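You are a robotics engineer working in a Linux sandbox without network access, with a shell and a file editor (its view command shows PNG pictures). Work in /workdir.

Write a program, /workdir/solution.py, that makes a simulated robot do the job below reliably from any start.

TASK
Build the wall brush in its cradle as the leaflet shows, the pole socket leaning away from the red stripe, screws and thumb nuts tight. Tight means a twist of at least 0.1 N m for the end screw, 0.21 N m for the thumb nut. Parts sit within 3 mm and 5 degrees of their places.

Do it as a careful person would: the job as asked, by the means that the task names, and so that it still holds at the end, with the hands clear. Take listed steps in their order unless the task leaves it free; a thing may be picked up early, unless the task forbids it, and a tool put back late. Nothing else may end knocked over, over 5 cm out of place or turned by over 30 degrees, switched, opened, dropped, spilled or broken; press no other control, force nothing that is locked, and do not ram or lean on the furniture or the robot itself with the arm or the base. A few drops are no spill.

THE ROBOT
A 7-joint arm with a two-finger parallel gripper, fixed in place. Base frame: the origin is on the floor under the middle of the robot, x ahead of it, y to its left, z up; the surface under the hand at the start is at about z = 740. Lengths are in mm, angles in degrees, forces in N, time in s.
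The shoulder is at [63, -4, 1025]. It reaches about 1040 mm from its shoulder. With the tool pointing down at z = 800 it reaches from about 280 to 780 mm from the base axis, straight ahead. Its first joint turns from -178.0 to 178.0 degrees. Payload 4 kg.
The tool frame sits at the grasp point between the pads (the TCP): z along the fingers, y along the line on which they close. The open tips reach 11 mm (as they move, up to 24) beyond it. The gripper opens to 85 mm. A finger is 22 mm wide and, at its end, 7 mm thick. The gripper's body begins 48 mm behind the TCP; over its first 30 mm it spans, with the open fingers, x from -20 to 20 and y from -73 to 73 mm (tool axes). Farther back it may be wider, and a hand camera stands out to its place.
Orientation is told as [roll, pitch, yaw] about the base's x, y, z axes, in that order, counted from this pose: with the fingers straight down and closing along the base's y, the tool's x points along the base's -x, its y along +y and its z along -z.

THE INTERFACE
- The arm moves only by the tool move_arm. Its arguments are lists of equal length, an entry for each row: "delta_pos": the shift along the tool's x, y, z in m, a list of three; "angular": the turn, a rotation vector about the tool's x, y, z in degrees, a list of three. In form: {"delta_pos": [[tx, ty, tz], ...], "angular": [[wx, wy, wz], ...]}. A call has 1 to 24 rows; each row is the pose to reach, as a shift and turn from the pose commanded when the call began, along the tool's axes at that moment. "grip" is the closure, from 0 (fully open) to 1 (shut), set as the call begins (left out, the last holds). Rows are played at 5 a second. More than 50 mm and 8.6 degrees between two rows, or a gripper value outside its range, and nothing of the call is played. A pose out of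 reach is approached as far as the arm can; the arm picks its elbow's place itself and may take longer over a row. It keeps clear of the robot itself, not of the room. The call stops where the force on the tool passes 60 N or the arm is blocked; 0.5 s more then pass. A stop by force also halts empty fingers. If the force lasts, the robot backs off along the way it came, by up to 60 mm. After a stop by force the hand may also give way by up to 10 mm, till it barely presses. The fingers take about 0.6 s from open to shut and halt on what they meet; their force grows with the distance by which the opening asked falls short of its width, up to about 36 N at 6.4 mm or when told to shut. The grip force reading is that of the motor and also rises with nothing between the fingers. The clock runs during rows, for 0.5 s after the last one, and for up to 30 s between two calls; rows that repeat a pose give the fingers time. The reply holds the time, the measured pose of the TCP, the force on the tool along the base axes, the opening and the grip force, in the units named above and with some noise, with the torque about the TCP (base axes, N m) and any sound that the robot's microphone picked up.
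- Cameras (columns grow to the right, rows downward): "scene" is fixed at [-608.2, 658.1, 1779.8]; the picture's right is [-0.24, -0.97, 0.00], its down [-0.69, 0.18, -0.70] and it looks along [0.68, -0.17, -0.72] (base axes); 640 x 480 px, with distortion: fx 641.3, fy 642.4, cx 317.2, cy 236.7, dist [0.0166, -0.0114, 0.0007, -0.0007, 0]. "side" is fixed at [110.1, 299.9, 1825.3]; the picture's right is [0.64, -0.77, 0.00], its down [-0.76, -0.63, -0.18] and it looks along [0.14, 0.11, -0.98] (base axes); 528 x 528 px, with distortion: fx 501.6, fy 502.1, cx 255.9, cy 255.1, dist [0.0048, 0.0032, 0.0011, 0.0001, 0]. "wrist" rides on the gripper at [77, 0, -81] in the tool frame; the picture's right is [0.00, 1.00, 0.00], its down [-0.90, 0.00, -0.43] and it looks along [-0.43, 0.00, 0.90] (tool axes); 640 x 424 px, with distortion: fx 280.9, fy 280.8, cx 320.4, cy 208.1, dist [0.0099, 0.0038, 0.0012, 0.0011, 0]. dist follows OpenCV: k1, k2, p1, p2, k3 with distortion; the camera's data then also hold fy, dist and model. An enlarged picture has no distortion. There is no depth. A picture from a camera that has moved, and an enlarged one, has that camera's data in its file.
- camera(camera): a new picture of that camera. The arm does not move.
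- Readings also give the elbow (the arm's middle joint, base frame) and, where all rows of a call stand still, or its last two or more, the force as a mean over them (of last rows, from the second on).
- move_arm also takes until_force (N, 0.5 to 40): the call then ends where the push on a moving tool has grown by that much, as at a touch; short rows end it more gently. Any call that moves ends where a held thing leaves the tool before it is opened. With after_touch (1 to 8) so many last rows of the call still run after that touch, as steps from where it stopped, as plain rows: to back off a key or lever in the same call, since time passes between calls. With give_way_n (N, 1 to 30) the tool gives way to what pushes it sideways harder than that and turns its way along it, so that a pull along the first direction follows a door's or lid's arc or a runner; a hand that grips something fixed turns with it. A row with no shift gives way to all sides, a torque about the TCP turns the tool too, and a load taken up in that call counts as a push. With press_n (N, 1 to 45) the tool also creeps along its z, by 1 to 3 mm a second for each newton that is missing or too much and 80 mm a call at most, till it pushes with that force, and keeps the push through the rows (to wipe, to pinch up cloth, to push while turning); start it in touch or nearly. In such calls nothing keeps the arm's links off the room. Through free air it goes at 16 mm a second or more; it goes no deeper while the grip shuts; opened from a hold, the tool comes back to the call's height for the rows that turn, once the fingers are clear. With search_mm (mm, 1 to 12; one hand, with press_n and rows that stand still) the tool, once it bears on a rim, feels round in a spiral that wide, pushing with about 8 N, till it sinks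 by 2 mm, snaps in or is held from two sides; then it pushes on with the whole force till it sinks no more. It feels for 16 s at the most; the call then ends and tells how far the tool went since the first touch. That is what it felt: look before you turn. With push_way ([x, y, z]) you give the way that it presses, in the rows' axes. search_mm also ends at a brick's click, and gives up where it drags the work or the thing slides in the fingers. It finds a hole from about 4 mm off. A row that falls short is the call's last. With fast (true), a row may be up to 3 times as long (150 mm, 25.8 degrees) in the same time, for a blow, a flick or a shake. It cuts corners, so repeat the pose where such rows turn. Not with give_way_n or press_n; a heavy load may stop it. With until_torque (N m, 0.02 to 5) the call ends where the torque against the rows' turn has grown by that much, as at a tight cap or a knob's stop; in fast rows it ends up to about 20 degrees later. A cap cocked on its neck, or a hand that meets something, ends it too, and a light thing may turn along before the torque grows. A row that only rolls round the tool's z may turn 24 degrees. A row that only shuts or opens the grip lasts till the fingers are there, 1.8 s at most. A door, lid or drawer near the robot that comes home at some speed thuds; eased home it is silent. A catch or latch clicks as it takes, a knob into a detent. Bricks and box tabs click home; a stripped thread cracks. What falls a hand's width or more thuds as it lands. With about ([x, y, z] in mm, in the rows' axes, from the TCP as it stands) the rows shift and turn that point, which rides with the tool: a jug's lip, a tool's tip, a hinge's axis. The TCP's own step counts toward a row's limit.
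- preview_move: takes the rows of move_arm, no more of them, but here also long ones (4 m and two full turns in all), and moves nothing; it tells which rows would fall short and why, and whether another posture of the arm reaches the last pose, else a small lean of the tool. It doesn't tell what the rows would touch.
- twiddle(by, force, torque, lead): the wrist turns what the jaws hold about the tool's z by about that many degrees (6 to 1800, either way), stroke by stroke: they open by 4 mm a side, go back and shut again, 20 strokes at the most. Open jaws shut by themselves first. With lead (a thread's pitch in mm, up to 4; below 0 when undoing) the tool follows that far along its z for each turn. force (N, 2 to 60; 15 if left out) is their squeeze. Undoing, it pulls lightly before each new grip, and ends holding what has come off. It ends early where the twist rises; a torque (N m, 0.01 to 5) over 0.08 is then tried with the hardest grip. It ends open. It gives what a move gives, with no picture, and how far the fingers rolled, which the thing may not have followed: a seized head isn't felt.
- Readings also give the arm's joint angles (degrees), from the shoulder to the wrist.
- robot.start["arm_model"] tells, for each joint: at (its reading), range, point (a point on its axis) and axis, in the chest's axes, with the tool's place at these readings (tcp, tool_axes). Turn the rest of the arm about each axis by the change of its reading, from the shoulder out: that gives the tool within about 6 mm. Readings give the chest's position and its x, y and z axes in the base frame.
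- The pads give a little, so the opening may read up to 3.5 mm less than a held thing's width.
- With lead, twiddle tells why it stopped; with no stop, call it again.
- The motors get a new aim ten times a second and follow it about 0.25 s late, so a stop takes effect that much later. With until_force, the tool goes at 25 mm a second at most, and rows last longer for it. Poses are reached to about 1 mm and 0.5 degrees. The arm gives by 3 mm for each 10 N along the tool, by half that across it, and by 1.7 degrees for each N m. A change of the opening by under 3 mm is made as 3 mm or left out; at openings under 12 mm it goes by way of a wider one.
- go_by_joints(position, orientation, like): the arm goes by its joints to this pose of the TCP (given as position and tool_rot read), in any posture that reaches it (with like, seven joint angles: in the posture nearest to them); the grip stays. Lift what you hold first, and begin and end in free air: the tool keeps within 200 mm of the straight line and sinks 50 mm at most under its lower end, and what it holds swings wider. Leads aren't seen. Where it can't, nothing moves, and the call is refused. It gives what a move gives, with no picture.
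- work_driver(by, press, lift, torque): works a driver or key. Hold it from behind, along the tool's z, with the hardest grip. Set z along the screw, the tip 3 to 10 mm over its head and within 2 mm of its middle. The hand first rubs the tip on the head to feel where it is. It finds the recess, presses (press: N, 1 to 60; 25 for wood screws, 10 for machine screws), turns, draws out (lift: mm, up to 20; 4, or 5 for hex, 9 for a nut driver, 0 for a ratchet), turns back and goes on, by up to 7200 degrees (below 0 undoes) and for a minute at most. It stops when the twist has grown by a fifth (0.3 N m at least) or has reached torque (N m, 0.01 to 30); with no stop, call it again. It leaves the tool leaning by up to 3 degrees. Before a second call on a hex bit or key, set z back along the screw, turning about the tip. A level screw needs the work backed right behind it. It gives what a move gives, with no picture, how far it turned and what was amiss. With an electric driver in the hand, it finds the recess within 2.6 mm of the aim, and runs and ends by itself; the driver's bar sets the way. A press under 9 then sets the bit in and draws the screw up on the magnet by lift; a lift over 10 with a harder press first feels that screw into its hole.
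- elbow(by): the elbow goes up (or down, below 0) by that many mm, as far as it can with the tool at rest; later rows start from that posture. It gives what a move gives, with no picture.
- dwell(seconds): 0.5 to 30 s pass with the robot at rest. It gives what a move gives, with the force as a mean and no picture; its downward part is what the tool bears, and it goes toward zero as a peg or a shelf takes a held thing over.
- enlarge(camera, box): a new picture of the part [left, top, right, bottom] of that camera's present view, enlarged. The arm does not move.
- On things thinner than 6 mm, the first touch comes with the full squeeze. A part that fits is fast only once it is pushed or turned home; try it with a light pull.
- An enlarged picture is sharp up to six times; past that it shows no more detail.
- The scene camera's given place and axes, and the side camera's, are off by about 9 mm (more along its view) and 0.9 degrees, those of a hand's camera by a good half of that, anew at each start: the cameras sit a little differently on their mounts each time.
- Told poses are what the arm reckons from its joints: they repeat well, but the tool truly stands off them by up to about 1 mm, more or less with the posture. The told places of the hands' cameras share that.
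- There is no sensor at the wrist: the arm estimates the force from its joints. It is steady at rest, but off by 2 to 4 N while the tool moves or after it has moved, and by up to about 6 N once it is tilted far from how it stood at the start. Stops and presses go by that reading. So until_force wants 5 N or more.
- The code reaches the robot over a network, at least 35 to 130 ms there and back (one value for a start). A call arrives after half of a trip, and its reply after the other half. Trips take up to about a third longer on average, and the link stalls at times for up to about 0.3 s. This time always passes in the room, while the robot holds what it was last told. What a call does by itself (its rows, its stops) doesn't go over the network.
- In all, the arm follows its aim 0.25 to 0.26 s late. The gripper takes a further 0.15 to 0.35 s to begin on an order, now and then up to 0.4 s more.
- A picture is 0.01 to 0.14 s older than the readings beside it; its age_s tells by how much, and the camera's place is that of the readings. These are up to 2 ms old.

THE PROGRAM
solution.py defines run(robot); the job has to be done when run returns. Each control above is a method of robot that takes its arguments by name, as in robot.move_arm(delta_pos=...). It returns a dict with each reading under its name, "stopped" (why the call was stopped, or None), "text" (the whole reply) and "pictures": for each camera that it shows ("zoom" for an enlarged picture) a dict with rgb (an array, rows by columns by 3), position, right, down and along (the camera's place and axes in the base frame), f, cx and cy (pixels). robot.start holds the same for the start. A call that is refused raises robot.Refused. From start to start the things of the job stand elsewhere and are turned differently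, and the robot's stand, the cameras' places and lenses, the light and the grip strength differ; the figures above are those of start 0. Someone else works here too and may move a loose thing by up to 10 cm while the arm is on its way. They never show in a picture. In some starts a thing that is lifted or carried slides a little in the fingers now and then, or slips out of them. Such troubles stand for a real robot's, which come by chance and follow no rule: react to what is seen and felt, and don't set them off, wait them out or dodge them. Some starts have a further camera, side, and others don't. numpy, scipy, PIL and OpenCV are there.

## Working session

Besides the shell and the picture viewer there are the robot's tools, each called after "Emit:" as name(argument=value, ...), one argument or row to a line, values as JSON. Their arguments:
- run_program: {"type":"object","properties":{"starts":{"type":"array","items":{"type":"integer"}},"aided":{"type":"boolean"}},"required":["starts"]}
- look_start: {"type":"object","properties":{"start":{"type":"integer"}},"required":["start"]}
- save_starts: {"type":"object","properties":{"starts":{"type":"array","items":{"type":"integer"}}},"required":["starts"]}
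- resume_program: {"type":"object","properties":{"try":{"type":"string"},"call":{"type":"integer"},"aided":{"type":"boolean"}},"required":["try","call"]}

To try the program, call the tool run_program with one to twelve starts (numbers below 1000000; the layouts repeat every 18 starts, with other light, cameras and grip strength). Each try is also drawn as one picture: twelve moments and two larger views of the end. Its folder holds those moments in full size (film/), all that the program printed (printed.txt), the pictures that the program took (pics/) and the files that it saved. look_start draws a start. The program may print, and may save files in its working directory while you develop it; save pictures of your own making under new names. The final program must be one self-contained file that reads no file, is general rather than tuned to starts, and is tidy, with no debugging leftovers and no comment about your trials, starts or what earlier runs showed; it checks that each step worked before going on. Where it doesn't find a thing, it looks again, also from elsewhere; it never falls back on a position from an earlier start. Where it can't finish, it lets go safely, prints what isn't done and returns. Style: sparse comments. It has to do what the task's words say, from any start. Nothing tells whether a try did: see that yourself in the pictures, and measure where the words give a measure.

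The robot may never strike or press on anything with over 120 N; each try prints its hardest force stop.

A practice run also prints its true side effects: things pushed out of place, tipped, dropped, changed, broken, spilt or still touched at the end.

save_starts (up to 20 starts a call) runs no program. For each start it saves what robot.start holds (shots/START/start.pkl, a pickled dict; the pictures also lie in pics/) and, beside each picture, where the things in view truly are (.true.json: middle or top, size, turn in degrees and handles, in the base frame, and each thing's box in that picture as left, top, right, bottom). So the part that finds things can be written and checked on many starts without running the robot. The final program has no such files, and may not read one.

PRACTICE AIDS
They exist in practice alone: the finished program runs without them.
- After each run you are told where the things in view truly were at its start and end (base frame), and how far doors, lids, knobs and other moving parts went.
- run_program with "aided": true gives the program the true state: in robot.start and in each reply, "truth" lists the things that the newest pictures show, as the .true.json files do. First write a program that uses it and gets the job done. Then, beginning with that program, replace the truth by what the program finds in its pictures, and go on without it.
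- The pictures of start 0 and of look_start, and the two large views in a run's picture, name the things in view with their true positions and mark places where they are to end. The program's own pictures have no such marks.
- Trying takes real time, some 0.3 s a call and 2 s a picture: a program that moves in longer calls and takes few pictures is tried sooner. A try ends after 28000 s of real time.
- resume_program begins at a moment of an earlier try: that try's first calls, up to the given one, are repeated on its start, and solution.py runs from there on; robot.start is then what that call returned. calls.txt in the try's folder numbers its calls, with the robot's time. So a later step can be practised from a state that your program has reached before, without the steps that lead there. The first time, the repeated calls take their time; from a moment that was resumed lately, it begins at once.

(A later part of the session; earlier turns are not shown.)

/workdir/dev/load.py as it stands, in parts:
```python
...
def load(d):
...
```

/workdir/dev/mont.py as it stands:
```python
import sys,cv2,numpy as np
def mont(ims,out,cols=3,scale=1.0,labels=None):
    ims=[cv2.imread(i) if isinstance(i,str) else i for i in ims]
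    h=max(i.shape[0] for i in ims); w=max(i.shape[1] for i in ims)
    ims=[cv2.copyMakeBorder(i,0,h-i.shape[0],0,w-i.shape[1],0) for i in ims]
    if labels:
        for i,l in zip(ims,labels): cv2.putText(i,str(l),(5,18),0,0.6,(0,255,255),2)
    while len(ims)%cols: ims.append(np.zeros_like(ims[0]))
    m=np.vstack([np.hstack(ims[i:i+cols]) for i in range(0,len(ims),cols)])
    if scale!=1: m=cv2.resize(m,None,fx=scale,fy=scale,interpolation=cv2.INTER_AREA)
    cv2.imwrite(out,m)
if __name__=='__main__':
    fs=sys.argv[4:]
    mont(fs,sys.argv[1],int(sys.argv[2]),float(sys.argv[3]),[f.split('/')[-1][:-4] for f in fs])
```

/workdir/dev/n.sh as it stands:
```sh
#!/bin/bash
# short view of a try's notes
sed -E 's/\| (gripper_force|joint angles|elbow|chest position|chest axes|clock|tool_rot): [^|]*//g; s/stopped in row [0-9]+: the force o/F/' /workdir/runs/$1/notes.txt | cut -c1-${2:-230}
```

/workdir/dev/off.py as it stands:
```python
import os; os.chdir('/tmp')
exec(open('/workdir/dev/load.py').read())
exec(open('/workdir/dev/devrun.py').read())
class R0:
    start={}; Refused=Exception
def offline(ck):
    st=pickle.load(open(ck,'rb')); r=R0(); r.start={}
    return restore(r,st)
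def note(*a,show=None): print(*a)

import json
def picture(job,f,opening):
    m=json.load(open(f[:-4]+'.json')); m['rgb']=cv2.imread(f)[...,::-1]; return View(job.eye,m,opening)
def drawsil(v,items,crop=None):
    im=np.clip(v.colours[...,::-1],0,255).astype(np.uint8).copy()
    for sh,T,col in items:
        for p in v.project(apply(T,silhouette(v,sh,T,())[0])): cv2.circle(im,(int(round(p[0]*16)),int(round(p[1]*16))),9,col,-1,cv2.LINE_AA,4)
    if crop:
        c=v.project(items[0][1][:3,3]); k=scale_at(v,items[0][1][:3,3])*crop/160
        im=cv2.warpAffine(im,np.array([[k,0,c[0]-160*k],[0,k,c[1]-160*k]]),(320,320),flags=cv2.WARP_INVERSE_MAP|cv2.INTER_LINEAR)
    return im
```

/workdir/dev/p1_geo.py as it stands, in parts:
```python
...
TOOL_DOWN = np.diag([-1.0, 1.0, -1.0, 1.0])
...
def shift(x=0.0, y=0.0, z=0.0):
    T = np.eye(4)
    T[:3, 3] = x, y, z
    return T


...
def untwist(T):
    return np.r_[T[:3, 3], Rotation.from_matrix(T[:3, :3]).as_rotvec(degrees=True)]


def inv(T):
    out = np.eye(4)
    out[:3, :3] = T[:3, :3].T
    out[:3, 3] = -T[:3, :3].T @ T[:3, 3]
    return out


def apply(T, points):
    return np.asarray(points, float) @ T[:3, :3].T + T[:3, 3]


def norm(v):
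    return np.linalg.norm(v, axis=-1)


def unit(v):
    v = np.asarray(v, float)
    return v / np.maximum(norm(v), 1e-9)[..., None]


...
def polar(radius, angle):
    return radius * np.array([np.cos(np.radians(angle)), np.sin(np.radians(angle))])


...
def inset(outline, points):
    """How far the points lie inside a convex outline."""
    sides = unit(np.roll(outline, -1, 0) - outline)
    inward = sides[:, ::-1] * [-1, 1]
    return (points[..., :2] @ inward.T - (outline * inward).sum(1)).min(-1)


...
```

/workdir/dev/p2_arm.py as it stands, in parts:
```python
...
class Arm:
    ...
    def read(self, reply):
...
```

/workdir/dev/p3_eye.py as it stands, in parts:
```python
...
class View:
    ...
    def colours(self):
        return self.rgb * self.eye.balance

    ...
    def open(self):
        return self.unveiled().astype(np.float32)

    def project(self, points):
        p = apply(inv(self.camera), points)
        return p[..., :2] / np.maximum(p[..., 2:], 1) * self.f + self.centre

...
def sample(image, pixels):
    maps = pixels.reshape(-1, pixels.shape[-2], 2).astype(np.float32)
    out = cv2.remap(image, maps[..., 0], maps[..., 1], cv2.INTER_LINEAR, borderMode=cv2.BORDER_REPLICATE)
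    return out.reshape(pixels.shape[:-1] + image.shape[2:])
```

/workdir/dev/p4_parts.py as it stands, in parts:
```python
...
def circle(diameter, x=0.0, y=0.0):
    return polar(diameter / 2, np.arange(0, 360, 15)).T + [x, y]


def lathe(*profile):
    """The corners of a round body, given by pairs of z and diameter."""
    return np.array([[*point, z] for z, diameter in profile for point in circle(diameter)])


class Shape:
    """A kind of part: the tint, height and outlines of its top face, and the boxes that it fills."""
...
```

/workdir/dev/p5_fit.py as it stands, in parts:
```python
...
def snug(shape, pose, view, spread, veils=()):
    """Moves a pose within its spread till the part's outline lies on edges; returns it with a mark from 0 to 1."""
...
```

```bash
cd /workdir; for s in 19 20 21 23 24 25 26 27; do echo "== $s"; grep -E "== done|TROUBLE|FAILED" runs/020_start$s/notes.txt | cut -c1-130; done; cat dev/load.py; cat dev/tr.py
```

```text
== 19
37 == done finding the parts 50.40 87 12
57 == done the frame 92.70 58 13
85 == done the white block at -96 142.30 68 14
106 == done the black block at -48 173.60 48 14
127 == done the yellow block at 0 205.10 55 15
151 == done the black block at 48 245.10 59 15
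180 == done the white block at 96 294.60 63 16
207 == done the back 345.20 71 17
233 == done the screw at -136 390.10 74 20
254 == done the screw at 136 432.70 65 23
287 == done tightening the screw at -136 674.00 421 25
310 == done tightening the screw at 136 887.20 396 27
322 == done putting the screwdriver back 909.50 28 28
342 == done the socket 941.60 42 29
361 TROUBLE the thumb nut at -54 move_arm was refused: row 1 steps farther than a row can; nothing moved
394 TROUBLE the thumb nut at -54 the thumb nut did not go home
431 TROUBLE the thumb nut at -54 the thumb nut did not go home
468 TROUBLE the thumb nut at -54 the thumb nut did not go home
505 TROUBLE the thumb nut at -54 the thumb nut did not go home
505 FAILED the thumb nut at -54 the thumb nut did not go home
== 20
34 == done finding the parts 44.80 88 12
57 == done the frame 91.80 55 13
78 == done the white block at -96 126.40 55 14
101 == done the black block at -48 163.20 56 14
126 == done the yellow block at 0 204.50 66 15
149 == done the black block at 48 242.10 67 15
174 == done the white block at 96 297.20 97 16
196 == done the back 335.40 59 17
220 == done the screw at -136 379.30 59 20
245 == done the screw at 136 429.40 78 23
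268 == done tightening the screw at -136 595.80 298 24
291 == done tightening the screw at 136 811.30 403 26
303 == done putting the screwdriver back 833.50 34 27
323 == done the socket 871.40 66 28
340 TROUBLE the thumb nut at -54 move_arm was refused: row 1 steps farther than a row can; nothing moved
368 TROUBLE the thumb nut at -54 the thumb nut did not go home
405 TROUBLE the thumb nut at -54 the thumb nut did not go home
440 TROUBLE the thumb nut at -54 the thumb nut did not go home
480 TROUBLE the thumb nut at -54 the thumb nut did not go home
480 FAILED the thumb nut at -54 the thumb nut did not go home
== 21
49 == done finding the parts 83.80 125 12
73 == done the frame 130.00 60 13
96 == done the white block at -96 164.20 50 13
120 == done the black block at -48 202.80 58 14
146 == done the yellow block at 0 240.20 63 14
171 == done the black block at 48 276.20 55 15
195 == done the white block at 96 311.10 52 16
195 TROUBLE the back the back cannot be reached
196 TROUBLE the back the back cannot be reached
197 TROUBLE the back the back cannot be reached
198 TROUBLE the back the back cannot be reached
199 TROUBLE the back the back cannot be reached
199 FAILED the back the back cannot be reached
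== 23
40 == done finding the parts 51.60 88 12
60 == done the frame 93.00 58 13
83 == done the white block at -96 128.30 53 14
124 == done the black block at -48 193.90 95 16
148 == done the yellow block at 0 236.80 78 16
172 == done the black block at 48 276.00 58 17
199 == done the white block at 96 316.00 58 18
199 TROUBLE the back the back cannot be reached
200 TROUBLE the back the back cannot be reached
201 TROUBLE the back the back cannot be reached
202 TROUBLE the back the back cannot be reached
203 TROUBLE the back the back cannot be reached
203 FAILED the back the back cannot be reached
== 24
34 == done finding the parts 44.70 92 13
56 == done the frame 90.10 60 15
85 == done the white block at -96 138.80 73 15
114 == done the black block at -48 189.40 85 16
153 == done the yellow block at 0 256.10 100 19
177 == done the black block at 48 293.00 52 19
202 == done the white block at 96 332.20 60 20
225 == done the back 374.60 72 21
247 == done the screw at -136 417.90 70 24
287 == done the screw at 136 502.30 128 32
310 == done tightening the screw at -136 676.90 313 34
325 == done tightening the screw at 136 832.70 307 35
338 == done putting the screwdriver back 856.00 35 36
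357 == done the socket 888.30 48 37
379 TROUBLE the thumb nut at -54 move_arm was refused: row 1 steps farther than a row can; nothing moved
417 TROUBLE the thumb nut at -54 the thumb nut did not go home
455 TROUBLE the thumb nut at -54 the thumb nut did not go home
495 TROUBLE the thumb nut at -54 the thumb nut did not go home
532 TROUBLE the thumb nut at -54 the thumb nut did not go home
532 FAILED the thumb nut at -54 the thumb nut did not go home
== 25
37 == done finding the parts 51.10 89 12
58 == done the frame 95.80 59 13
80 == done the white block at -96 128.50 50 14
109 == done the black block at -48 187.30 102 14
131 TROUBLE the yellow block at 0 the bristles missed the window
164 == done the yellow block at 0 276.30 123 16
190 == done the black block at 48 317.30 56 16
214 == done the white block at 96 356.90 50 17
239 == done the back 403.00 65 18
268 TROUBLE the screw at -136 it slipped from the fingers
294 == done the screw at -136 503.70 147 29
320 == done the screw at 136 547.20 62 32
363 TROUBLE tightening the screw at -136 the screw did not come tight
393 TROUBLE tightening the screw at -136 the screw did not come tight
430 TROUBLE tightening the screw at -136 the screw did not come tight
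461 TROUBLE tightening the screw at -136 the screw did not come tight
493 TROUBLE tightening the screw at -136 the screw did not come tight
493 FAILED tightening the screw at -136 the screw did not come tight
== 26
34 == done finding the parts 45.40 81 13
67 == done the frame 126.10 104 15
92 == done the white block at -96 164.20 54 15
115 == done the black block at -48 202.40 63 16
135 == done the yellow block at 0 231.60 49 16
176 == done the black block at 48 297.10 87 19
200 == done the white block at 96 336.00 57 20
223 == done the back 378.60 66 21
265 == done the screw at -136 465.30 130 30
287 == done the screw at 136 505.60 63 33
320 == done tightening the screw at -136 707.70 342 35
332 == done tightening the screw at 136 877.50 318 36
341 == done putting the screwdriver back 895.90 27 37
365 == done the socket 941.00 63 38
392 == done the thumb nut at -54 993.50 69 39
457 == done tightening the thumb nut at -54 1290.90 494 40
480 TROUBLE the thumb nut at 54 move_arm was refused: row 1 steps farther than a row can; nothing moved
537 TROUBLE the thumb nut at 54 no thumb nut was found
588 TROUBLE the thumb nut at 54 no thumb nut was found
638 TROUBLE the thumb nut at 54 no thumb nut was found
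691 TROUBLE the thumb nut at 54 no thumb nut was found
691 FAILED the thumb nut at 54 no thumb nut was found
== 27
36 == done finding the parts 46.70 91 12
63 == done the frame 110.00 90 18
90 == done the white block at -96 152.40 62 19
114 == done the black block at -48 187.60 57 19
151 == done the yellow block at 0 247.30 99 22
194 == done the black block at 48 313.80 91 25
218 == done the white block at 96 349.20 56 25
246 == done the back 397.10 64 26
268 == done the screw at -136 450.10 124 29
296 == done the screw at 136 505.40 92 32
342 TROUBLE tightening the screw at -136 the screw did not come tight
378 TROUBLE tightening the screw at -136 the screw did not come tight
413 TROUBLE tightening the screw at -136 the screw did not come tight
450 TROUBLE tightening the screw at -136 the screw did not come tight
488 TROUBLE tightening the screw at -136 the screw did not come tight
488 FAILED tightening the screw at -136 the screw did not come tight
import sys,pickle,glob,time,re,os; sys.path.insert(0,'/workdir/dev')
for f in sorted(glob.glob('/workdir/dev/p[1-9]*_*.py')): exec(compile(open(f).read(),f,'exec'))
from mont import mont
np.set_printoptions(suppress=True,precision=2,linewidth=200)
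class Rb: pass
def load(d):
    L=pickle.load(open(d+'/log.pkl','rb')); r=Rb(); r.start=L['start']; a=Arm(r); e=Eye(a)
    V=[View(e,l['pic'],l['w']) for l in L['log']]
    th={}
    for v,l in zip(V,L['log']):
        v.tag=l['tag']; v.truth=l.get('truth'); v.l=l
        for t in (l.get('truth') or []):
            th.setdefault((t['name'],tuple(t['centre'])),t)
    return a,e,V,list(th.values()),L
def draw(v,items,gamma=1):
    im=np.clip(255*(v.rgb[...,::-1]/255)**gamma,0,255).astype(np.uint8).copy()
    for sh,T in items:
        for p in v.project(apply(T,sh.rim)):
            if abs(p).max()<5000: cv2.circle(im,(int(round(p[0]*16)),int(round(p[1]*16))),8,(0,255,0),-1,cv2.LINE_AA,4)
    return im
import pickle, json, glob, numpy as np
def things(i):
    th={}
    for f in glob.glob(f'/workdir/shots/{i}/pics/*.true.json'):
        for t in json.load(open(f))['things']:
            th[(t['name'],tuple(t['centre']))]=t
    return list(th.values())
```

```bash
cd /workdir; ls runs/021_start19 | head -80; dev/n.sh 021_start19 260 | tail -70
```

```text
calls.txt
film
film.png
fit_0258_sight.jpg
fit_0263_outline.jpg
fit_0266_whole.jpg
fit_0267_outline.jpg
fit_0268_head.jpg
fit_0271_whole.jpg
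fit_0273_whole.jpg
fit_0281_whole.jpg
fit_0282_outline.jpg
fit_0283_head.jpg
fit_0290_whole.jpg
fit_0292_whole.jpg
fit_0297_whole.jpg
fit_0298_outline.jpg
fit_0299_head.jpg
fit_0303_whole.jpg
fit_0305_whole.jpg
fit_0310_whole.jpg
fit_0311_outline.jpg
fit_0312_head.jpg
fit_0316_whole.jpg
fit_0318_whole.jpg
fit_0325_whole.jpg
fit_0326_outline.jpg
fit_0327_head.jpg
fit_0330_whole.jpg
fit_0332_whole.jpg
fit_0340_whole.jpg
fit_0341_outline.jpg
fit_0342_head.jpg
fit_0345_whole.jpg
fit_0347_whole.jpg
fit_0352_whole.jpg
fit_0353_outline.jpg
fit_0354_head.jpg
fit_0357_whole.jpg
fit_0359_whole.jpg
fit_0364_whole.jpg
fit_0365_outline.jpg
fit_0366_head.jpg
fit_0370_whole.jpg
fit_0372_whole.jpg
moves.txt
notes.txt
pics
printed.txt
solution.py
w_266.pkl
w_271.pkl
w_273.pkl
w_281.pkl
w_290.pkl
w_292.pkl
w_297.pkl
w_303.pkl
w_305.pkl
w_310.pkl
w_316.pkl
w_318.pkl
w_325.pkl
w_330.pkl
w_332.pkl
w_340.pkl
w_345.pkl
w_347.pkl
w_352.pkl
w_357.pkl
w_359.pkl
w_364.pkl
w_370.pkl
w_372.pkl
258 sight tool block 0.84 [-0.1  0.  -0.   0.  -0.   0.1] [true [ 0.7  2.1 -0. ] y-0 t0]
261 pick screwdriver 26.90 41.50 [-0.5 -1.  -0.3] [-0.1 -0.5 -0.2  0.3  0.1  0. ]
263 outline screwdriver 0.59 [ 0.7  1.4 -0.   0.   0.7 -0. ] [true [-1.9  0.9  0.2] y-0 t1]
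266 whole far [   0.5   -1.4  160.2 -180.    -0.    -1.3] [([305.0, 493.0, 933.0], 120.0, 1)] [([496.0, 302.0, 803.0], -84.0, 0), ([303.0, 494.0, 803.0], 162.0, 0)]
267 outline screwdriver 0.70 [-0.3 -0.1 -0.1  0.   0.7  0. ] [true [ 2.4 -1.4  0.3] y0 t1]
268 head 0.83 [ 0.9 -0.1 -0.   0.   0.   0. ]
270 tip off [-0.2 -0.1  5.1] [  0.3  -1.3 160.3]
271 whole near [   0.3   -1.3  160.3 -179.9   -0.    -2.4] [([305.0, 492.0, 916.0], 120.0, 1)] [([496.0, 302.0, 803.0], -84.0, 0), ([303.0, 494.0, 803.0], 162.0, 0)]
272 work_driver {'by': 500, 'press': 10, 'lift': 4, 'torque': 0.25} clock: 505.0 | position: [314.4, 496.8, 967.4] | contact_force: [0.2, 0.1, -1.4] | moment: [0.04, 0.05, 0.02] | gripper_width: 26.9 | turned: 111.0 | stopped: the bit has found no recess
272 after [ 9.   3.4 -8.8]  -161.0] | turned: 111.0 | stopped: the bit has found no recess
273 whole after [   0.3   -1.3  160.3 -179.9   -0.    -2.4] [([313.0, 497.0, 902.0], -96.0, 2)] [([495.0, 302.0, 803.0], -84.0, 0), ([303.0, 495.0, 803.0], -24.0, 0)]
281 whole far [   0.3   -1.3  160.3 -179.9   -0.    -2.4] [([305.0, 493.0, 933.0], 120.0, 1)] [([495.0, 302.0, 803.0], -84.0, 0), ([303.0, 495.0, 803.0], -24.0, 0)]
282 outline screwdriver 0.72 [ 0.  -0.1 -0.  -0.1  0.1  0. ] [true [ 2.6 -1.   0.1] y0 t1]
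283 head 0.83 [-0.5  0.  -0.   0.   0.   0. ]
289 tip off [-0.2  0.4  5.2] [  0.3  -1.2 160.3]
290 whole near [  0.3  -1.2 160.3 179.9  -0.    2.6] [([305.0, 493.0, 916.0], 120.0, 1)] [([495.0, 302.0, 803.0], -84.0, 0), ([303.0, 495.0, 803.0], -24.0, 0)]
291 work_driver {'by': 500, 'press': 10, 'lift': 4, 'torque': 0.25} clock: 573.7 | position: [303.6, 493.5, 973.2] | contact_force: [1.0, -0.2, -2.6] | moment: [0.0, -0.03, 0.08] | gripper_width: 26.9 | turned: 499.0
291 after [-1.3  0.5 -3. ] les: [39.1, 46.2, -53.7, 67.4, 35.7, 82.9, 3.9] | turned: 499.0
292 whole after [  0.3  -1.2 160.3 179.9  -0.    2.6] [([303.0, 493.0, 908.0], 92.0, 0)] [([496.0, 302.0, 803.0], -84.0, 0), ([303.0, 494.0, 802.0], 175.0, 0)]
297 whole far [  0.3  -1.2 160.3 179.9  -0.    2.6] [([304.0, 492.0, 932.0], 120.0, 1)] [([496.0, 302.0, 803.0], -84.0, 0), ([303.0, 494.0, 802.0], 175.0, 0)]
298 outline screwdriver 0.73 [ 0.  -0.1 -0.  -0.1 -0.  -0. ] [true [ 1.7 -1.5  0.1] y-0 t1]
299 head 0.82 [ 0.4  0.1 -0.   0.   0.   0. ]
302 tip off [0.3 0.3 4.7] [  0.3  -1.1 160.4]
303 whole near [  0.3  -1.1 160.4 179.9  -0.    2.5] [([305.0, 493.0, 914.0], 120.0, 0)] [([496.0, 302.0, 803.0], -84.0, 0), ([303.0, 494.0, 802.0], 175.0, 0)]
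304 work_driver {'by': 500, 'press': 10, 'lift': 4, 'torque': 0.25} clock: 629.2 | position: [303.4, 493.4, 970.8] | contact_force: [0.0, 1.0, -2.0] | moment: [-0.1, -0.05, 0.01] | gripper_width: 26.9 | turned: 499.0
304 after [-1.2  1.  -4. ] es: [35.8, 50.3, -64.5, 68.2, 44.1, 86.0, 25.5] | turned: 499.0
305 whole after [  0.3  -1.1 160.4 179.9  -0.    2.5] [([304.0, 493.0, 906.0], 118.0, 1)] [([496.0, 302.0, 803.0], -84.0, 0), ([303.0, 494.0, 800.0], 24.0, 0)]
310 whole far [  0.3  -1.1 160.4 179.9  -0.    2.5] [([305.0, 492.0, 930.0], 120.0, 1)] [([496.0, 302.0, 803.0], -84.0, 0), ([303.0, 494.0, 800.0], 24.0, 0)]
311 outline screwdriver 0.72 [ 0.1 -0.  -0.1 -0.   0.  -0. ] [true [ 1.9 -1.6 -0. ] y0 t1]
312 head 0.79 [ 0.1  0.  -0.   0.   0.   0. ]
315 tip off [-0.2 -0.3  5.3] [  0.3  -1.1 160.5]
316 whole near [  0.3  -1.1 160.5 179.9  -0.    2.6] [([304.0, 492.0, 913.0], 120.0, 0)] [([496.0, 302.0, 803.0], -84.0, 0), ([303.0, 494.0, 800.0], 24.0, 0)]
317 work_driver {'by': 500, 'press': 10, 'lift': 4, 'torque': 0.25} clock: 699.2 | position: [304.1, 493.5, 968.6] | contact_force: [-0.2, -1.1, 0.4] | moment: [0.1, 0.04, 0.02] | gripper_width: 26.9 | turned: 342.0 | stopped: the twist has grown
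317 after [ 0.2  3.5 -4.9] 8, 74.1, -129.2] | turned: 342.0 | stopped: the twist has grown
318 whole after [  0.3  -1.1 160.5 179.9  -0.    2.6] [([303.0, 495.0, 903.0], -58.0, 0)] [([496.0, 302.0, 803.0], -84.0, 0), ([303.0, 495.0, 798.0], 125.0, 0)]
325 whole far [  0.3  -1.1 160.5 179.9  -0.    2.6] [([497.0, 300.0, 933.0], 90.0, 1)] [([496.0, 302.0, 803.0], -84.0, 0), ([303.0, 495.0, 798.0], 125.0, 0)]
326 outline screwdriver 0.65 [ 0.3  0.   0.   0.1 -0.2 -0. ] [true [ 0.4 -1.5 -0. ] y-0 t1]
327 head 0.84 [ 1.3 -0.8 -0.   0.   0.   0. ]
329 tip off [-0.3  0.4  5. ] [  0.6  -1.2 160.5]
330 whole near [   0.6   -1.2  160.5 -180.     0.    -2.3] [([497.0, 299.0, 916.0], 90.0, 1)] [([496.0, 302.0, 803.0], -84.0, 0), ([303.0, 495.0, 798.0], 125.0, 0)]
331 work_driver {'by': 500, 'press': 10, 'lift': 4, 'torque': 0.25} clock: 776.1 | position: [494.1, 303.0, 973.0] | contact_force: [0.6, -0.3, -1.4] | moment: [-0.04, -0.4, 0.13] | gripper_width: 26.9 | turned: 499.0
331 after [ 0.8  2.4 -3.4] 4.4, 32.7, -1.0, 75.2, 0.9, 71.5, -169.9] | turned: 499.0
332 whole after [   0.6   -1.2  160.5 -180.     0.    -2.3] [([495.0, 303.0, 907.0], -134.0, 1)] [([496.0, 302.0, 802.0], -49.0, 0), ([303.0, 495.0, 798.0], 125.0, 0)]
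340 whole far [   0.6   -1.2  160.5 -180.     0.    -2.3] [([497.0, 299.0, 932.0], 90.0, 1)] [([496.0, 302.0, 802.0], -49.0, 0), ([303.0, 495.0, 798.0], 125.0, 0)]
341 outline screwdriver 0.64 [-0.2  0.1 -0.1  0.1  0.2 -0. ] [true [ 0.4 -1.6  0.2] y-0 t1]
342 head 0.82 [-0.2  0.1 -0.   0.   0.   0. ]
344 tip off [0.1 0.2 5. ] [  0.4  -1.2 160.5]
345 whole near [   0.4   -1.2  160.5 -179.9   -0.    -2.7] [([497.0, 300.0, 915.0], 90.0, 1)] [([496.0, 302.0, 802.0], -49.0, 0), ([303.0, 495.0, 798.0], 125.0, 0)]
346 work_driver {'by': 500, 'press': 10, 'lift': 4, 'torque': 0.25} clock: 839.8 | position: [494.5, 301.5, 971.8] | contact_force: [0.0, 1.3, -2.2] | moment: [-0.25, -0.11, 0.12] | gripper_width: 26.9 | turned: 499.0
346 after [-2.1  2.  -3.3] gles: [5.8, 46.3, -60.8, 73.0, 39.6, 82.6, -8.6] | turned: 499.0
347 whole after [   0.4   -1.2  160.5 -179.9   -0.    -2.7] [([495.0, 301.0, 906.0], 55.0, 0)] [([496.0, 302.0, 800.0], 138.0, 0), ([303.0, 495.0, 798.0], 125.0, 0)]
352 whole far [   0.4   -1.2  160.5 -179.9   -0.    -2.7] [([496.0, 300.0, 930.0], 90.0, 0)] [([496.0, 302.0, 800.0], 138.0, 0), ([303.0, 495.0, 798.0], 125.0, 0)]
353 outline screwdriver 0.65 [ 0.2 -0.  -0.   0.  -0.1 -0. ] [true [ 0.3 -2.1  0. ] y-0 t0]
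354 head 0.81 [-0.2 -0.2 -0.   0.   0.   0. ]
356 tip off [-0.2  0.   5. ] [  0.6  -1.2 160.6]
357 whole near [   0.6   -1.2  160.6 -179.9   -0.    -2.4] [([496.0, 299.0, 913.0], 90.0, 0)] [([496.0, 302.0, 800.0], 138.0, 0), ([303.0, 495.0, 798.0], 125.0, 0)]
358 work_driver {'by': 500, 'press': 10, 'lift': 4, 'torque': 0.25} clock: 893.9 | position: [493.8, 302.4, 970.7] | contact_force: [-0.1, -2.0, -0.2] | moment: [0.39, -0.27, 0.17] | gripper_width: 26.9 | turned: 499.0
358 after [-1.8  1.7 -3. ] gles: [5.2, 47.7, -64.2, 73.4, 42.5, 83.7, 36.9] | turned: 499.0
359 whole after [   0.6   -1.2  160.6 -179.9   -0.    -2.4] [([494.0, 302.0, 905.0], 102.0, 0)] [([496.0, 302.0, 799.0], 7.0, 0), ([303.0, 495.0, 798.0], 125.0, 0)]
364 whole far [   0.6   -1.2  160.6 -179.9   -0.    -2.4] [([496.0, 298.0, 929.0], 90.0, 1)] [([496.0, 302.0, 799.0], 7.0, 0), ([303.0, 495.0, 798.0], 125.0, 0)]
365 outline screwdriver 0.63 [-0.2  0.   0.  -0.   0.1  0. ] [true [-0.  -2.2  0.5] y0 t1]
366 head 0.80 [ 0.2  0.2 -0.   0.   0.   0. ]
369 tip off [0.3 0.3 5.7] [  0.4  -1.2 160.6]
370 whole near [   0.4   -1.2  160.6 -179.9   -0.    -2.5] [([497.0, 299.0, 912.0], 90.0, 1)] [([496.0, 302.0, 799.0], 7.0, 0), ([303.0, 495.0, 798.0], 125.0, 0)]
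371 work_driver {'by': 500, 'press': 10, 'lift': 4, 'torque': 0.25} clock: 941.6 | position: [495.3, 301.2, 968.7] | contact_force: [1.5, -1.7, -0.2] | moment: [0.14, -0.03, 0.05] | gripper_width: 26.9 | turned: 145.0 | stopped: the twist has grown
371 after [ 1.4  2.9 -3.6] .3, 73.1, -155.5] | turned: 145.0 | stopped: the twist has grown
372 whole after [   0.4   -1.2  160.6 -179.9   -0.    -2.5] [([495.0, 302.0, 903.0], -106.0, 0)] [([496.0, 302.0, 798.0], -103.0, 0), ([303.0, 495.0, 798.0], 125.0, 0)]
```

```bash
cd /workdir; python3 dev/mont.py /tmp/m.png 2 1 runs/021_start19/fit_0266_whole.jpg runs/021_start19/fit_0271_whole.jpg runs/021_start19/fit_0267_outline.jpg runs/021_start19/fit_0268_head.jpg; ls runs/021_start19/pics | head -20; cat /tmp/a.py 2>/dev/null
```

```text
295_zoom.json
295_zoom.png
299_zoom.json
299_zoom.png
304_zoom.json
304_zoom.png
308_zoom.json
308_zoom.png
309_zoom.json
309_zoom.png
310_zoom.json
310_zoom.png
313_zoom.json
313_zoom.png
316_zoom.json
316_zoom.png
324_zoom.json
324_zoom.png
325_zoom.json
325_zoom.png
exec(open('/workdir/dev/off.py').read())
job=offline('/workdir/runs/020_start19/ck_0037_1.pkl')
L=pickle.load(open('/workdir/runs/022_start19/log.pkl','rb'))
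V=[View(job.eye,l['pic'],l['w']) for l in L]
def ortho(v,T,hx,hy,cell):
    P=Plan(T,(hx,hy),cell); im=sample(v.colours,v.project(P.points(0)))
    im=np.clip(im[...,::-1],0,255).astype(np.uint8).copy()
    return im
if __name__=='__main__':
    v=V[1]
    tip=V[3].cast([[1238-960,100]*np.array([640/480,424/318])],749)[0]
    end=V[5].cast([[222,580-318]*np.array([640/480,424/318])],754)[0]
    print(tip,end,norm(tip-end))
    T=shift(*tip)@turn(z=bearing(end-tip))@turn(y=-1.6)
    a=ortho(V[1],T@shift(95),100,22,0.125)
    for x in range(0,191,10): cv2.line(a,(int((x+5)*8),0),(int((x+5)*8),a.shape[0]),(0,255,0),1); cv2.putText(a,str(x),(int((x+5)*8)+2,12),0,.4,(0,255,255))
    for y in range(-20,21,5): cv2.line(a,(0,int((y+22)*8)),(a.shape[1],int((y+22)*8)),(0,200,0),1)
    b=ortho(V[3],T@shift(15),20,6,0.025)
    for x in range(0,35,1): cv2.line(b,(int((x+5)*40),0),(int((x+5)*40),b.shape[0]),(0,255,0),1); cv2.putText(b,str(x),(int((x+5)*40)+2,12),0,.4,(0,255,255))
    for y in range(-5,6): cv2.line(b,(0,int((y+6)*40)),(b.shape[1],int((y+6)*40)),(0,200,0),1)
    w=min(a.shape[1],b.shape[1]); cv2.imwrite('/tmp/m.png',np.vstack([a[:,:w],b[:,:w]]))
```

View /tmp/m.png

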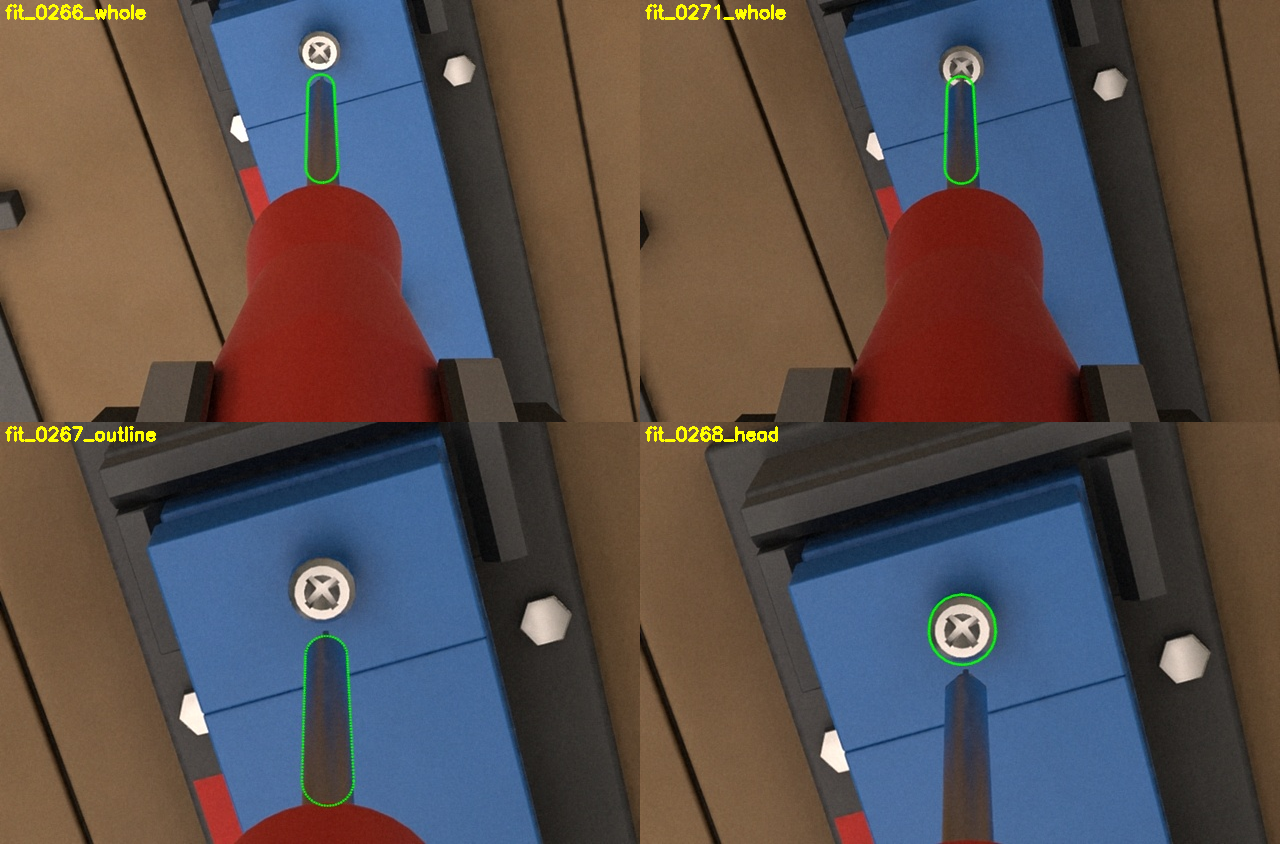

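```bash
mkdir -p /tmp/w; cat > /tmp/d1.py <<'E'
exec(open('/workdir/dev/off.py').read())
job=offline('/workdir/runs/020_start19/ck_0254_10.pkl')
D='/workdir/runs/021_start19/'
def hexa(z,flats): return np.array([[*polar(flats/2/np.cos(np.radians(30)),a),z] for a in range(0,360,60)])
HANDLE=Shape('handle','red',0,circle(28),solids=[lathe((85,16),(89,24),(108,22.5)),np.r_[lathe((108,22.5)),hexa(132,28),hexa(150,28)]])
blade=np.array([[x*w,y*0.45,z] for z,w in((0,0.9),(6,3),(9,3)) for x in(-1,1) for y in(-1,1)])
BIT=Shape('bit','steel',0,circle(12),solids=[blade,blade[:,[1,0,2]],lathe((9,6),(30,6))])
ims=[]
for f in sorted(glob.glob(D+'w_*.pkl')):
    n=int(f[-7:-4]); tool,pose,ih,head,op=pickle.load(open(f,'rb'))
    g=glob.glob(D+f'pics/{n+42}_zoom.png')
    if not g: continue
    v=picture(job,g[0],op)
    nom=v.tool@inv(shift(z=160)@TOOL_DOWN)
    t=time.time()
    h,m=snug(HANDLE,nom,v,(3,1.5,12,0,0,0))
    b,m2=snug(BIT,h,v,(3,3,0,0,0,0))
    print(n,untwist(inv(nom)@h)[:3],round(m,2),untwist(inv(nom)@b)[:3],round(m2,2),round(time.time()-t,2))
    if len(ims)<4 and n in(266,271,273,325): ims.append(drawsil(v,[(HANDLE,h,(0,255,0)),(BIT,b,(0,255,255))]))
cv2.imwrite('/tmp/m.png',np.vstack([np.hstack(ims[:2]),np.hstack(ims[2:4])]))
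E
python3 /tmp/d1.py
```

```text
266 [-0.4 -1.5  2.4] 0.63 [-1.4 -1.4  2.4] 0.5 0.8
271 [-0.1 -1.4  1.6] 0.63 [-0.9 -1.4  1.6] 0.52 0.7
305 [ 0.4 -1.4  0. ] 0.61 [-0.5 -1.2  0. ] 0.52 0.68
330 [-0.1 -1.2  0.5] 0.88 [-1.1 -1.2  0.5] 0.58 0.59
345 [-0.1 -1.4  0.5] 0.57 [-1.2 -1.4  0.5] 0.56 0.71
347 [0. 0. 0.] 0.0 [-1.  -1.2  0. ] 0.57 0.34
359 [-0.6 -1.2  1.5] 0.89 [-1.4 -1.2  1.5] 0.6 0.57
372 [-0.8 -1.2  1.9] 0.89 [-1.5 -1.2  1.9] 0.58 0.64Traceback (most recent call last):
  File "/tmp/d1.py", line 20, in <module>
    cv2.imwrite('/tmp/m.png',np.vstack([np.hstack(ims[:2]),np.hstack(ims[2:4])]))
                                                           ~~~~~~~~~^^^^^^^^^^
    return _nx.concatenate(arrs, 1, dtype=dtype, casting=casting)
           ~~~~~~~~~~~~~~~^^^^^^^^^^^^^^^^^^^^^^^^^^^^^^^^^^^^^^^
ValueError: need at least one array to concatenate
```

```bash
cd /workdir; ls runs/021_start19/pics/*.png | wc -l; sed -i 's/n in(266,271,273,325)/n in(266,330,347,372)/' /tmp/d1.py; python3 /tmp/d1.py
```

```text
43
266 [-0.4 -1.5  2.4] 0.63 [-1.4 -1.4  2.4] 0.5 0.78
271 [-0.1 -1.4  1.6] 0.63 [-0.9 -1.4  1.6] 0.52 0.67
305 [ 0.4 -1.4  0. ] 0.61 [-0.5 -1.2  0. ] 0.52 0.65
330 [-0.1 -1.2  0.5] 0.88 [-1.1 -1.2  0.5] 0.58 0.6
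345 [-0.1 -1.4  0.5] 0.57 [-1.2 -1.4  0.5] 0.56 0.74
347 [0. 0. 0.] 0.0 [-1.  -1.2  0. ] 0.57 0.36
359 [-0.6 -1.2  1.5] 0.89 [-1.4 -1.2  1.5] 0.6 0.56
372 [-0.8 -1.2  1.9] 0.89 [-1.5 -1.2  1.9] 0.58 0.61
```

View /tmp/m.png

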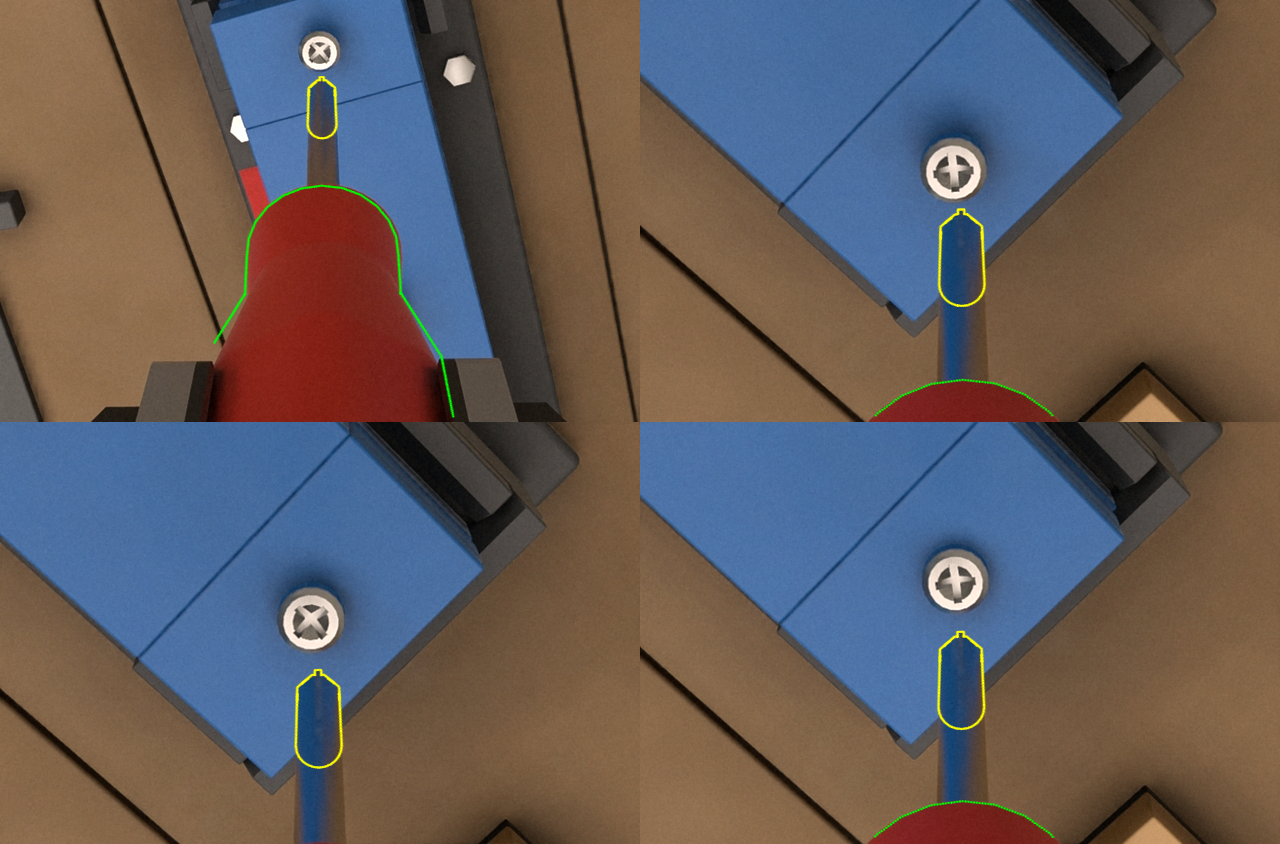

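```bash
cat > /tmp/d2.py <<'E'
exec(open('/workdir/dev/off.py').read())
job=offline('/workdir/runs/020_start19/ck_0254_10.pkl')
D='/workdir/runs/021_start19/'
V=[]
for f in sorted(glob.glob(D+'pics/*_zoom.png')):
    v=picture(job,f,26.9); print(f[-12:],round(v.f),v.tool[2,3].round(), end='; ')
    if 900<v.f<1300 and v.tool[2,3]>960: V.append(v)
print(len(V))
v=V[0]
nom=v.tool@inv(shift(z=160)@TOOL_DOWN)@shift(0.2,-1.4,0)
im=np.clip(v.colours[...,::-1]*1.4,0,255).astype(np.uint8); k=3
x0,y0=190,170
im=cv2.resize(im[y0:424,x0:460],None,fx=k,fy=k,interpolation=cv2.INTER_CUBIC)
for z,d in ((85,16),(89,24),(100,23),(108,22.5),(120,26),(132,30)):
    P=(v.project(apply(nom,[[*polar(d/2,a),z] for a in range(0,360,4)]))-[x0,y0]+0.5)*k-0.5
    for p in P: cv2.circle(im,(int(p[0]),int(p[1])),1,(0,255,0),-1)
cv2.imwrite('/tmp/m.png',im)
E
python3 /tmp/d2.py
```

```text
295_zoom.png 1682 849.0; 299_zoom.png 786 964.0; 304_zoom.png 1669 988.0; 308_zoom.png 1050 998.0; 309_zoom.png 1680 998.0; 310_zoom.png 1671 998.0; 313_zoom.png 1069 981.0; 316_zoom.png 1005 967.0; 324_zoom.png 1077 998.0; 325_zoom.png 1694 998.0; 326_zoom.png 1680 998.0; 333_zoom.png 1079 982.0; 336_zoom.png 1005 973.0; 341_zoom.png 1069 997.0; 342_zoom.png 1694 997.0; 343_zoom.png 1671 997.0; 347_zoom.png 1069 980.0; 350_zoom.png 1069 971.0; 355_zoom.png 1069 996.0; 356_zoom.png 1694 996.0; 357_zoom.png 1671 996.0; 361_zoom.png 1069 979.0; 364_zoom.png 1088 968.0; 371_zoom.png 1005 998.0; 372_zoom.png 1671 998.0; 373_zoom.png 1680 998.0; 376_zoom.png 1005 982.0; 379_zoom.png 1162 973.0; 387_zoom.png 1005 997.0; 388_zoom.png 1671 997.0; 389_zoom.png 1694 997.0; 392_zoom.png 1014 980.0; 395_zoom.png 1117 972.0; 400_zoom.png 1014 996.0; 401_zoom.png 1671 996.0; 402_zoom.png 1671 996.0; 405_zoom.png 1014 979.0; 408_zoom.png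 1014 971.0; 413_zoom.png 1014 994.0; 414_zoom.png 1671 994.0; 415_zoom.png 1680 994.0; 419_zoom.png 1005 978.0; 422_zoom.png 1032 969.0; 24
```

View /tmp/m.png

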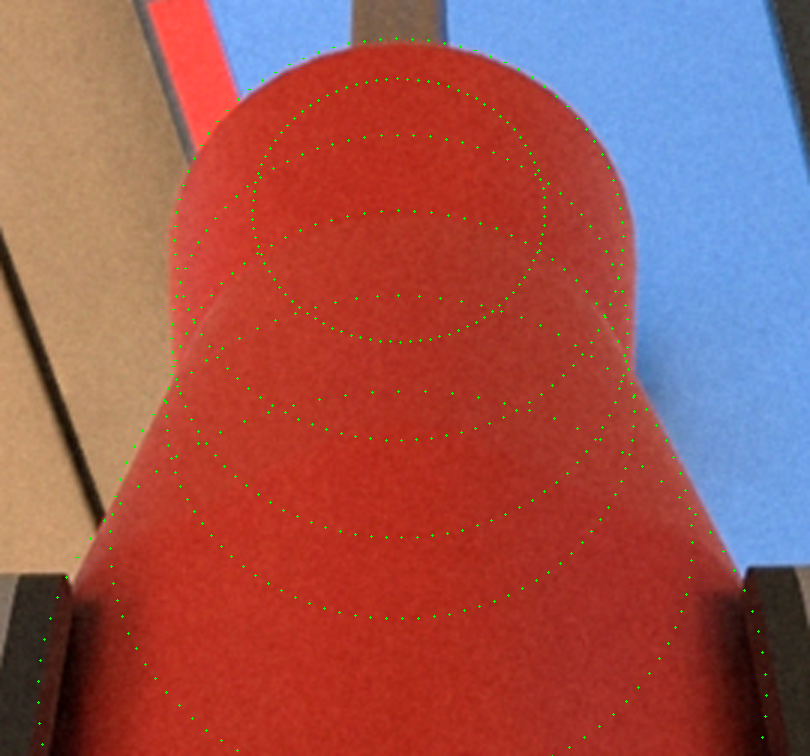

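```bash
cat > /tmp/d3.py <<'E'
exec(open('/tmp/d2.py').read().split("v=V[0]")[0])
from scipy.optimize import least_squares
def edgepts(v):
    c=cv2.GaussianBlur(v.colours,None,0.7); r,g,b=np.moveaxis(c+1,-1,0)
    m=(r>1.9*g)&(r>45); lab=ndimage.label(m)[0]
    nom=v.tool@inv(shift(z=160)@TOOL_DOWN)
    p=v.project(apply(nom,[0,0,112])).astype(int); m=lab==lab[p[1],p[0]]
    m=ndimage.binary_opening(m,iterations=6)
    C=max(cv2.findContours(m.astype(np.uint8),cv2.RETR_EXTERNAL,cv2.CHAIN_APPROX_NONE)[0],key=len)[:,0].astype(float)
    S=ndimage.gaussian_filter1d(C,4,axis=0,mode='wrap'); t=unit(np.roll(S,-2,0)-np.roll(S,2,0)); n=t[:,::-1]*[1,-1]
    st=np.arange(-6,6.01,0.25); col=sample(v.colours,S[:,None]+st[:,None]*n[:,None])
    ch=norm(ndimage.gaussian_filter1d(col,3.6,axis=1,order=1,mode='nearest')); P=S+st[ch.argmax(1)][:,None]*n
    lim=v.project(apply(nom,[0,14,128]))[1]
    return nom,P[P[:,1]<lim][::3]
E_=[edgepts(v) for v in V]
def lat(*pr): return np.array([[*polar(d/2,a),z] for z,d in pr for a in range(0,360,4)])
def res(v,T,P,q):
    out=[]
    for s in (lat((q[0],q[1]),(q[2],q[3])),lat((q[2],q[3]),(q[4],q[5]))):
        px=v.project(apply(T,s)); o=cv2.convexHull(px.astype(np.float32),returnPoints=False)[:,0]; out.append(inset(px[o],P))
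    return np.max(out,0)
def f(x): return np.concatenate([res(v,nom@shift(*x[6:8]),P,x[:6]) for v,(nom,P) in zip(V[:1],E_[:1])]+[(x[[0,2,4,6]]-[89,108,132,0])*[1,.1,1,1]])
r=least_squares(f,[89,24,108,22,132,29,0,-1.4],loss='soft_l1',f_scale=0.3,diff_step=1e-3); print(); print(r.x,np.median(abs(r.fun)))
q=r.x[:6]
for v,(nom,P) in zip(V,E_):
    r=least_squares(lambda x:res(v,nom@shift(*x),P,q),[0.1,-1.4,0.1],loss='soft_l1',f_scale=0.3,diff_step=1e-2); print(r.x,np.median(abs(r.fun)).round(2),v.tool[2,3].round())
E
python3 /tmp/d3.py | tail -25
```

```text
[ 90.4  24.8 108.6  22.  125.2  27.7   0.2  -1.3] 0.40645986466478234
[ 0.2 -1.3 -0. ] 0.41 998.0
[ 0.2 -1.3  0.1] 0.36 981.0
[ 0.2 -1.2 -0.1] 0.2 967.0
[ 0.1 -1.2  0.1] 0.39 998.0
[ 0.1 -1.2  0.2] 0.34 982.0
[ 0.3 -1.2 -0.4] 0.22 973.0
[ 0.1 -1.2 -0.1] 0.38 997.0
[ 0.1 -1.2  0.1] 0.31 980.0
[ 0.1 -1.2 -0.1] 0.26 971.0
[ 0.2 -1.2 -0.3] 0.38 996.0
[ 0.1 -1.2 -0. ] 0.33 979.0
[-0.  -1.2  0. ] 0.26 968.0
[ 0.  -1.2 -0. ] 0.23 998.0
[ 0.1 -1.2 -0.1] 0.23 982.0
[ 0.1 -1.2 -0.4] 0.28 973.0
[ 0.  -1.2 -0.2] 0.23 997.0
[-0.1 -1.2 -0. ] 0.24 980.0
[-0.  -1.2 -0.3] 0.27 972.0
[-0.  -1.2 -0.3] 0.2 996.0
[-0.1 -1.2 -0.2] 0.24 979.0
[-0.  -1.2 -0.2] 0.2 971.0
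[ 0.  -1.2 -0.2] 0.2 994.0
[ 0.  -1.2 -0.2] 0.23 978.0
[-0.2 -1.2  0.2] 0.24 969.0
```

```bash
cat > /tmp/d4.py <<'E'
exec(open('/tmp/d2.py').read().split("v=V[0]")[0]); print()
HANDLE=Shape('handle','red',0,circle(28),solids=[lathe((90.4,24.9),(108.6,22.1)),lathe((108.6,22.1),(128,28.8))])
blade=np.array([[x*w,y*0.45,z] for z,w in((0,0.9),(6,3),(9,3)) for x in(-1,1) for y in(-1,1)])
BIT=Shape('bit','steel',0,circle(12),solids=[blade,blade[:,[1,0,2]],lathe((9,6),(30,6))])
rng=np.random.default_rng(0)
for v in V:
    nom=v.tool@inv(shift(z=160)@TOOL_DOWN)
    off=rng.uniform(-1,1,3)*[3,1.5,22]
    h,m=snug(HANDLE,nom@shift(*off),v,(2,1.5,14,0,0,0))
    h2,m1=snug(HANDLE,h,v,(1.5,0.3,3,0,0,0))
    b,m2=snug(BIT,h2,v,(3,3,0,0,0,0))
    print(off,untwist(inv(nom)@h)[:3],round(m,2),untwist(inv(nom)@h2)[:3],round(m1,2),untwist(inv(nom)@b)[:3],round(m2,2))
E
python3 /tmp/d4.py | tail -24
```

```text
[  0.8  -0.7 -20.2] [-0.  -1.1  0.8] 0.82 [-0.  -1.2  0.9] 0.82 [-0.8 -1.4  0.9] 0.5
[-2.9  0.9 18.2] [-0.2 -1.2  1.4] 0.83 [-0.1 -1.2  1. ] 0.83 [-0.7 -1.4  1. ] 0.52
[0.6 0.7 1.9] [ 0.1 -1.1  0.3] 0.78 [ 0.1 -1.1  0.3] 0.78 [-0.9 -1.3  0.3] 0.54
[  2.6   0.9 -21.9] [ 1.8 -1.2 -4. ] 0.81 [ 1.7 -1.2 -3.6] 0.81 [ 0.6 -1.3 -3.6] 0.48
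[ 2.1 -1.4 10.1] [ 1.2 -1.2 -2.5] 0.81 [ 1.2 -1.2 -2.4] 0.81 [ 0.2 -1.2 -2.4] 0.52
[-1.9  1.1  1.8] [-0.2 -1.2  0.9] 0.8 [-0.1 -1.2  0.9] 0.81 [-0.6 -1.4  0.9] 0.47
[ -1.2  -0.2 -20.8] [-0.1 -1.1  1. ] 0.83 [-0.1 -1.1  0.8] 0.83 [-1.  -1.3  0.8] 0.5
[-2.3  0.5  6.5] [-0.1 -1.1  0.8] 0.83 [ 0.  -1.1  0.5] 0.83 [-0.6 -1.2  0.5] 0.52
[ 0.7 -0.3 21.9] [ 0.  -1.1  0.5] 0.84 [ 0.  -1.1  0.4] 0.84 [-2.6 -1.2  0.4] 0.55
[2.9 0.6 6.6] [ 1.3 -1.2 -2.8] 0.82 [ 1.3 -1.2 -2.8] 0.82 [ 0.  -1.2 -2.8] 0.54
[  1.1  -0.3 -16.1] [ 1.  -1.2 -2.3] 0.83 [ 1.  -1.2 -2.2] 0.83 [-0.1 -1.3 -2.2] 0.52
[ 1.3  0.1 -8.3] [ 0.2 -1.1 -0.2] 0.81 [-0.  -1.1  0.3] 0.81 [-2.5 -1.3  0.3] 0.63
[-0.1  1.2 19.1] [-0.2 -1.2  0.8] 0.79 [-0.2 -1.2  0.7] 0.79 [-1.1 -1.3  0.7] 0.53
[-0.9  0.2 -7.8] [-0.1 -1.1  0.5] 0.79 [-0.  -1.1  0.4] 0.79 [-1.  -1.3  0.4] 0.6
[ 0.6 -0.5 -4.8] [ 0.3 -1.1 -0.7] 0.82 [ 0.3 -1.1 -0.7] 0.81 [-0.8 -1.2 -0.7] 0.56
[ 2.3 -0.8  5.4] [-0.1 -1.1  0.5] 0.79 [-0.2 -1.2  0.7] 0.79 [-1.2 -1.4  0.7] 0.56
[-2.5  1.  12.6] [-0.6 -1.2  1.4] 0.79 [-0.3 -1.1  0.9] 0.79 [-1.1 -1.3  0.9] 0.6
[ -1.6   1.1 -19.4] [ 0.2 -1.2 -0.6] 0.81 [ 0.2 -1.2 -0.5] 0.81 [-0.8 -1.1 -0.5] 0.57
[-1.  -1.  -2.2] [-0.2 -1.2  0.5] 0.79 [ 0.2 -1.2 -0.7] 0.79 [-0.8 -1.4 -0.7] 0.56
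[  1.8  -0.8 -19.7] [ 0.9 -1.2 -2.4] 0.77 [ 0.2 -1.2 -0.6] 0.79 [-0.9 -1.2 -0.6] 0.61
[ -0.6  -0.9 -18. ] [ 0.4 -1.2 -1.1] 0.8 [ 0.4 -1.2 -1.1] 0.8 [ 0.3 -1.3 -1.1] 0.63
[ 0.5 -0.6  7.6] [ 0.3 -1.2 -0.8] 0.79 [ 0.3 -1.2 -0.9] 0.79 [-0.5 -1.5 -0.9] 0.55
[-1.8  1.3 -5.9] [ 0.4 -1.2 -1.2] 0.79 [ 0.5 -1.2 -1.3] 0.79 [-0.1 -1.4 -1.3] 0.6
[-2.4  0.4 18.8] [-0.4 -1.1  0.9] 0.79 [ 0.4 -1.2 -1.3] 0.8 [-0.2 -1.2 -1.3] 0.58
```

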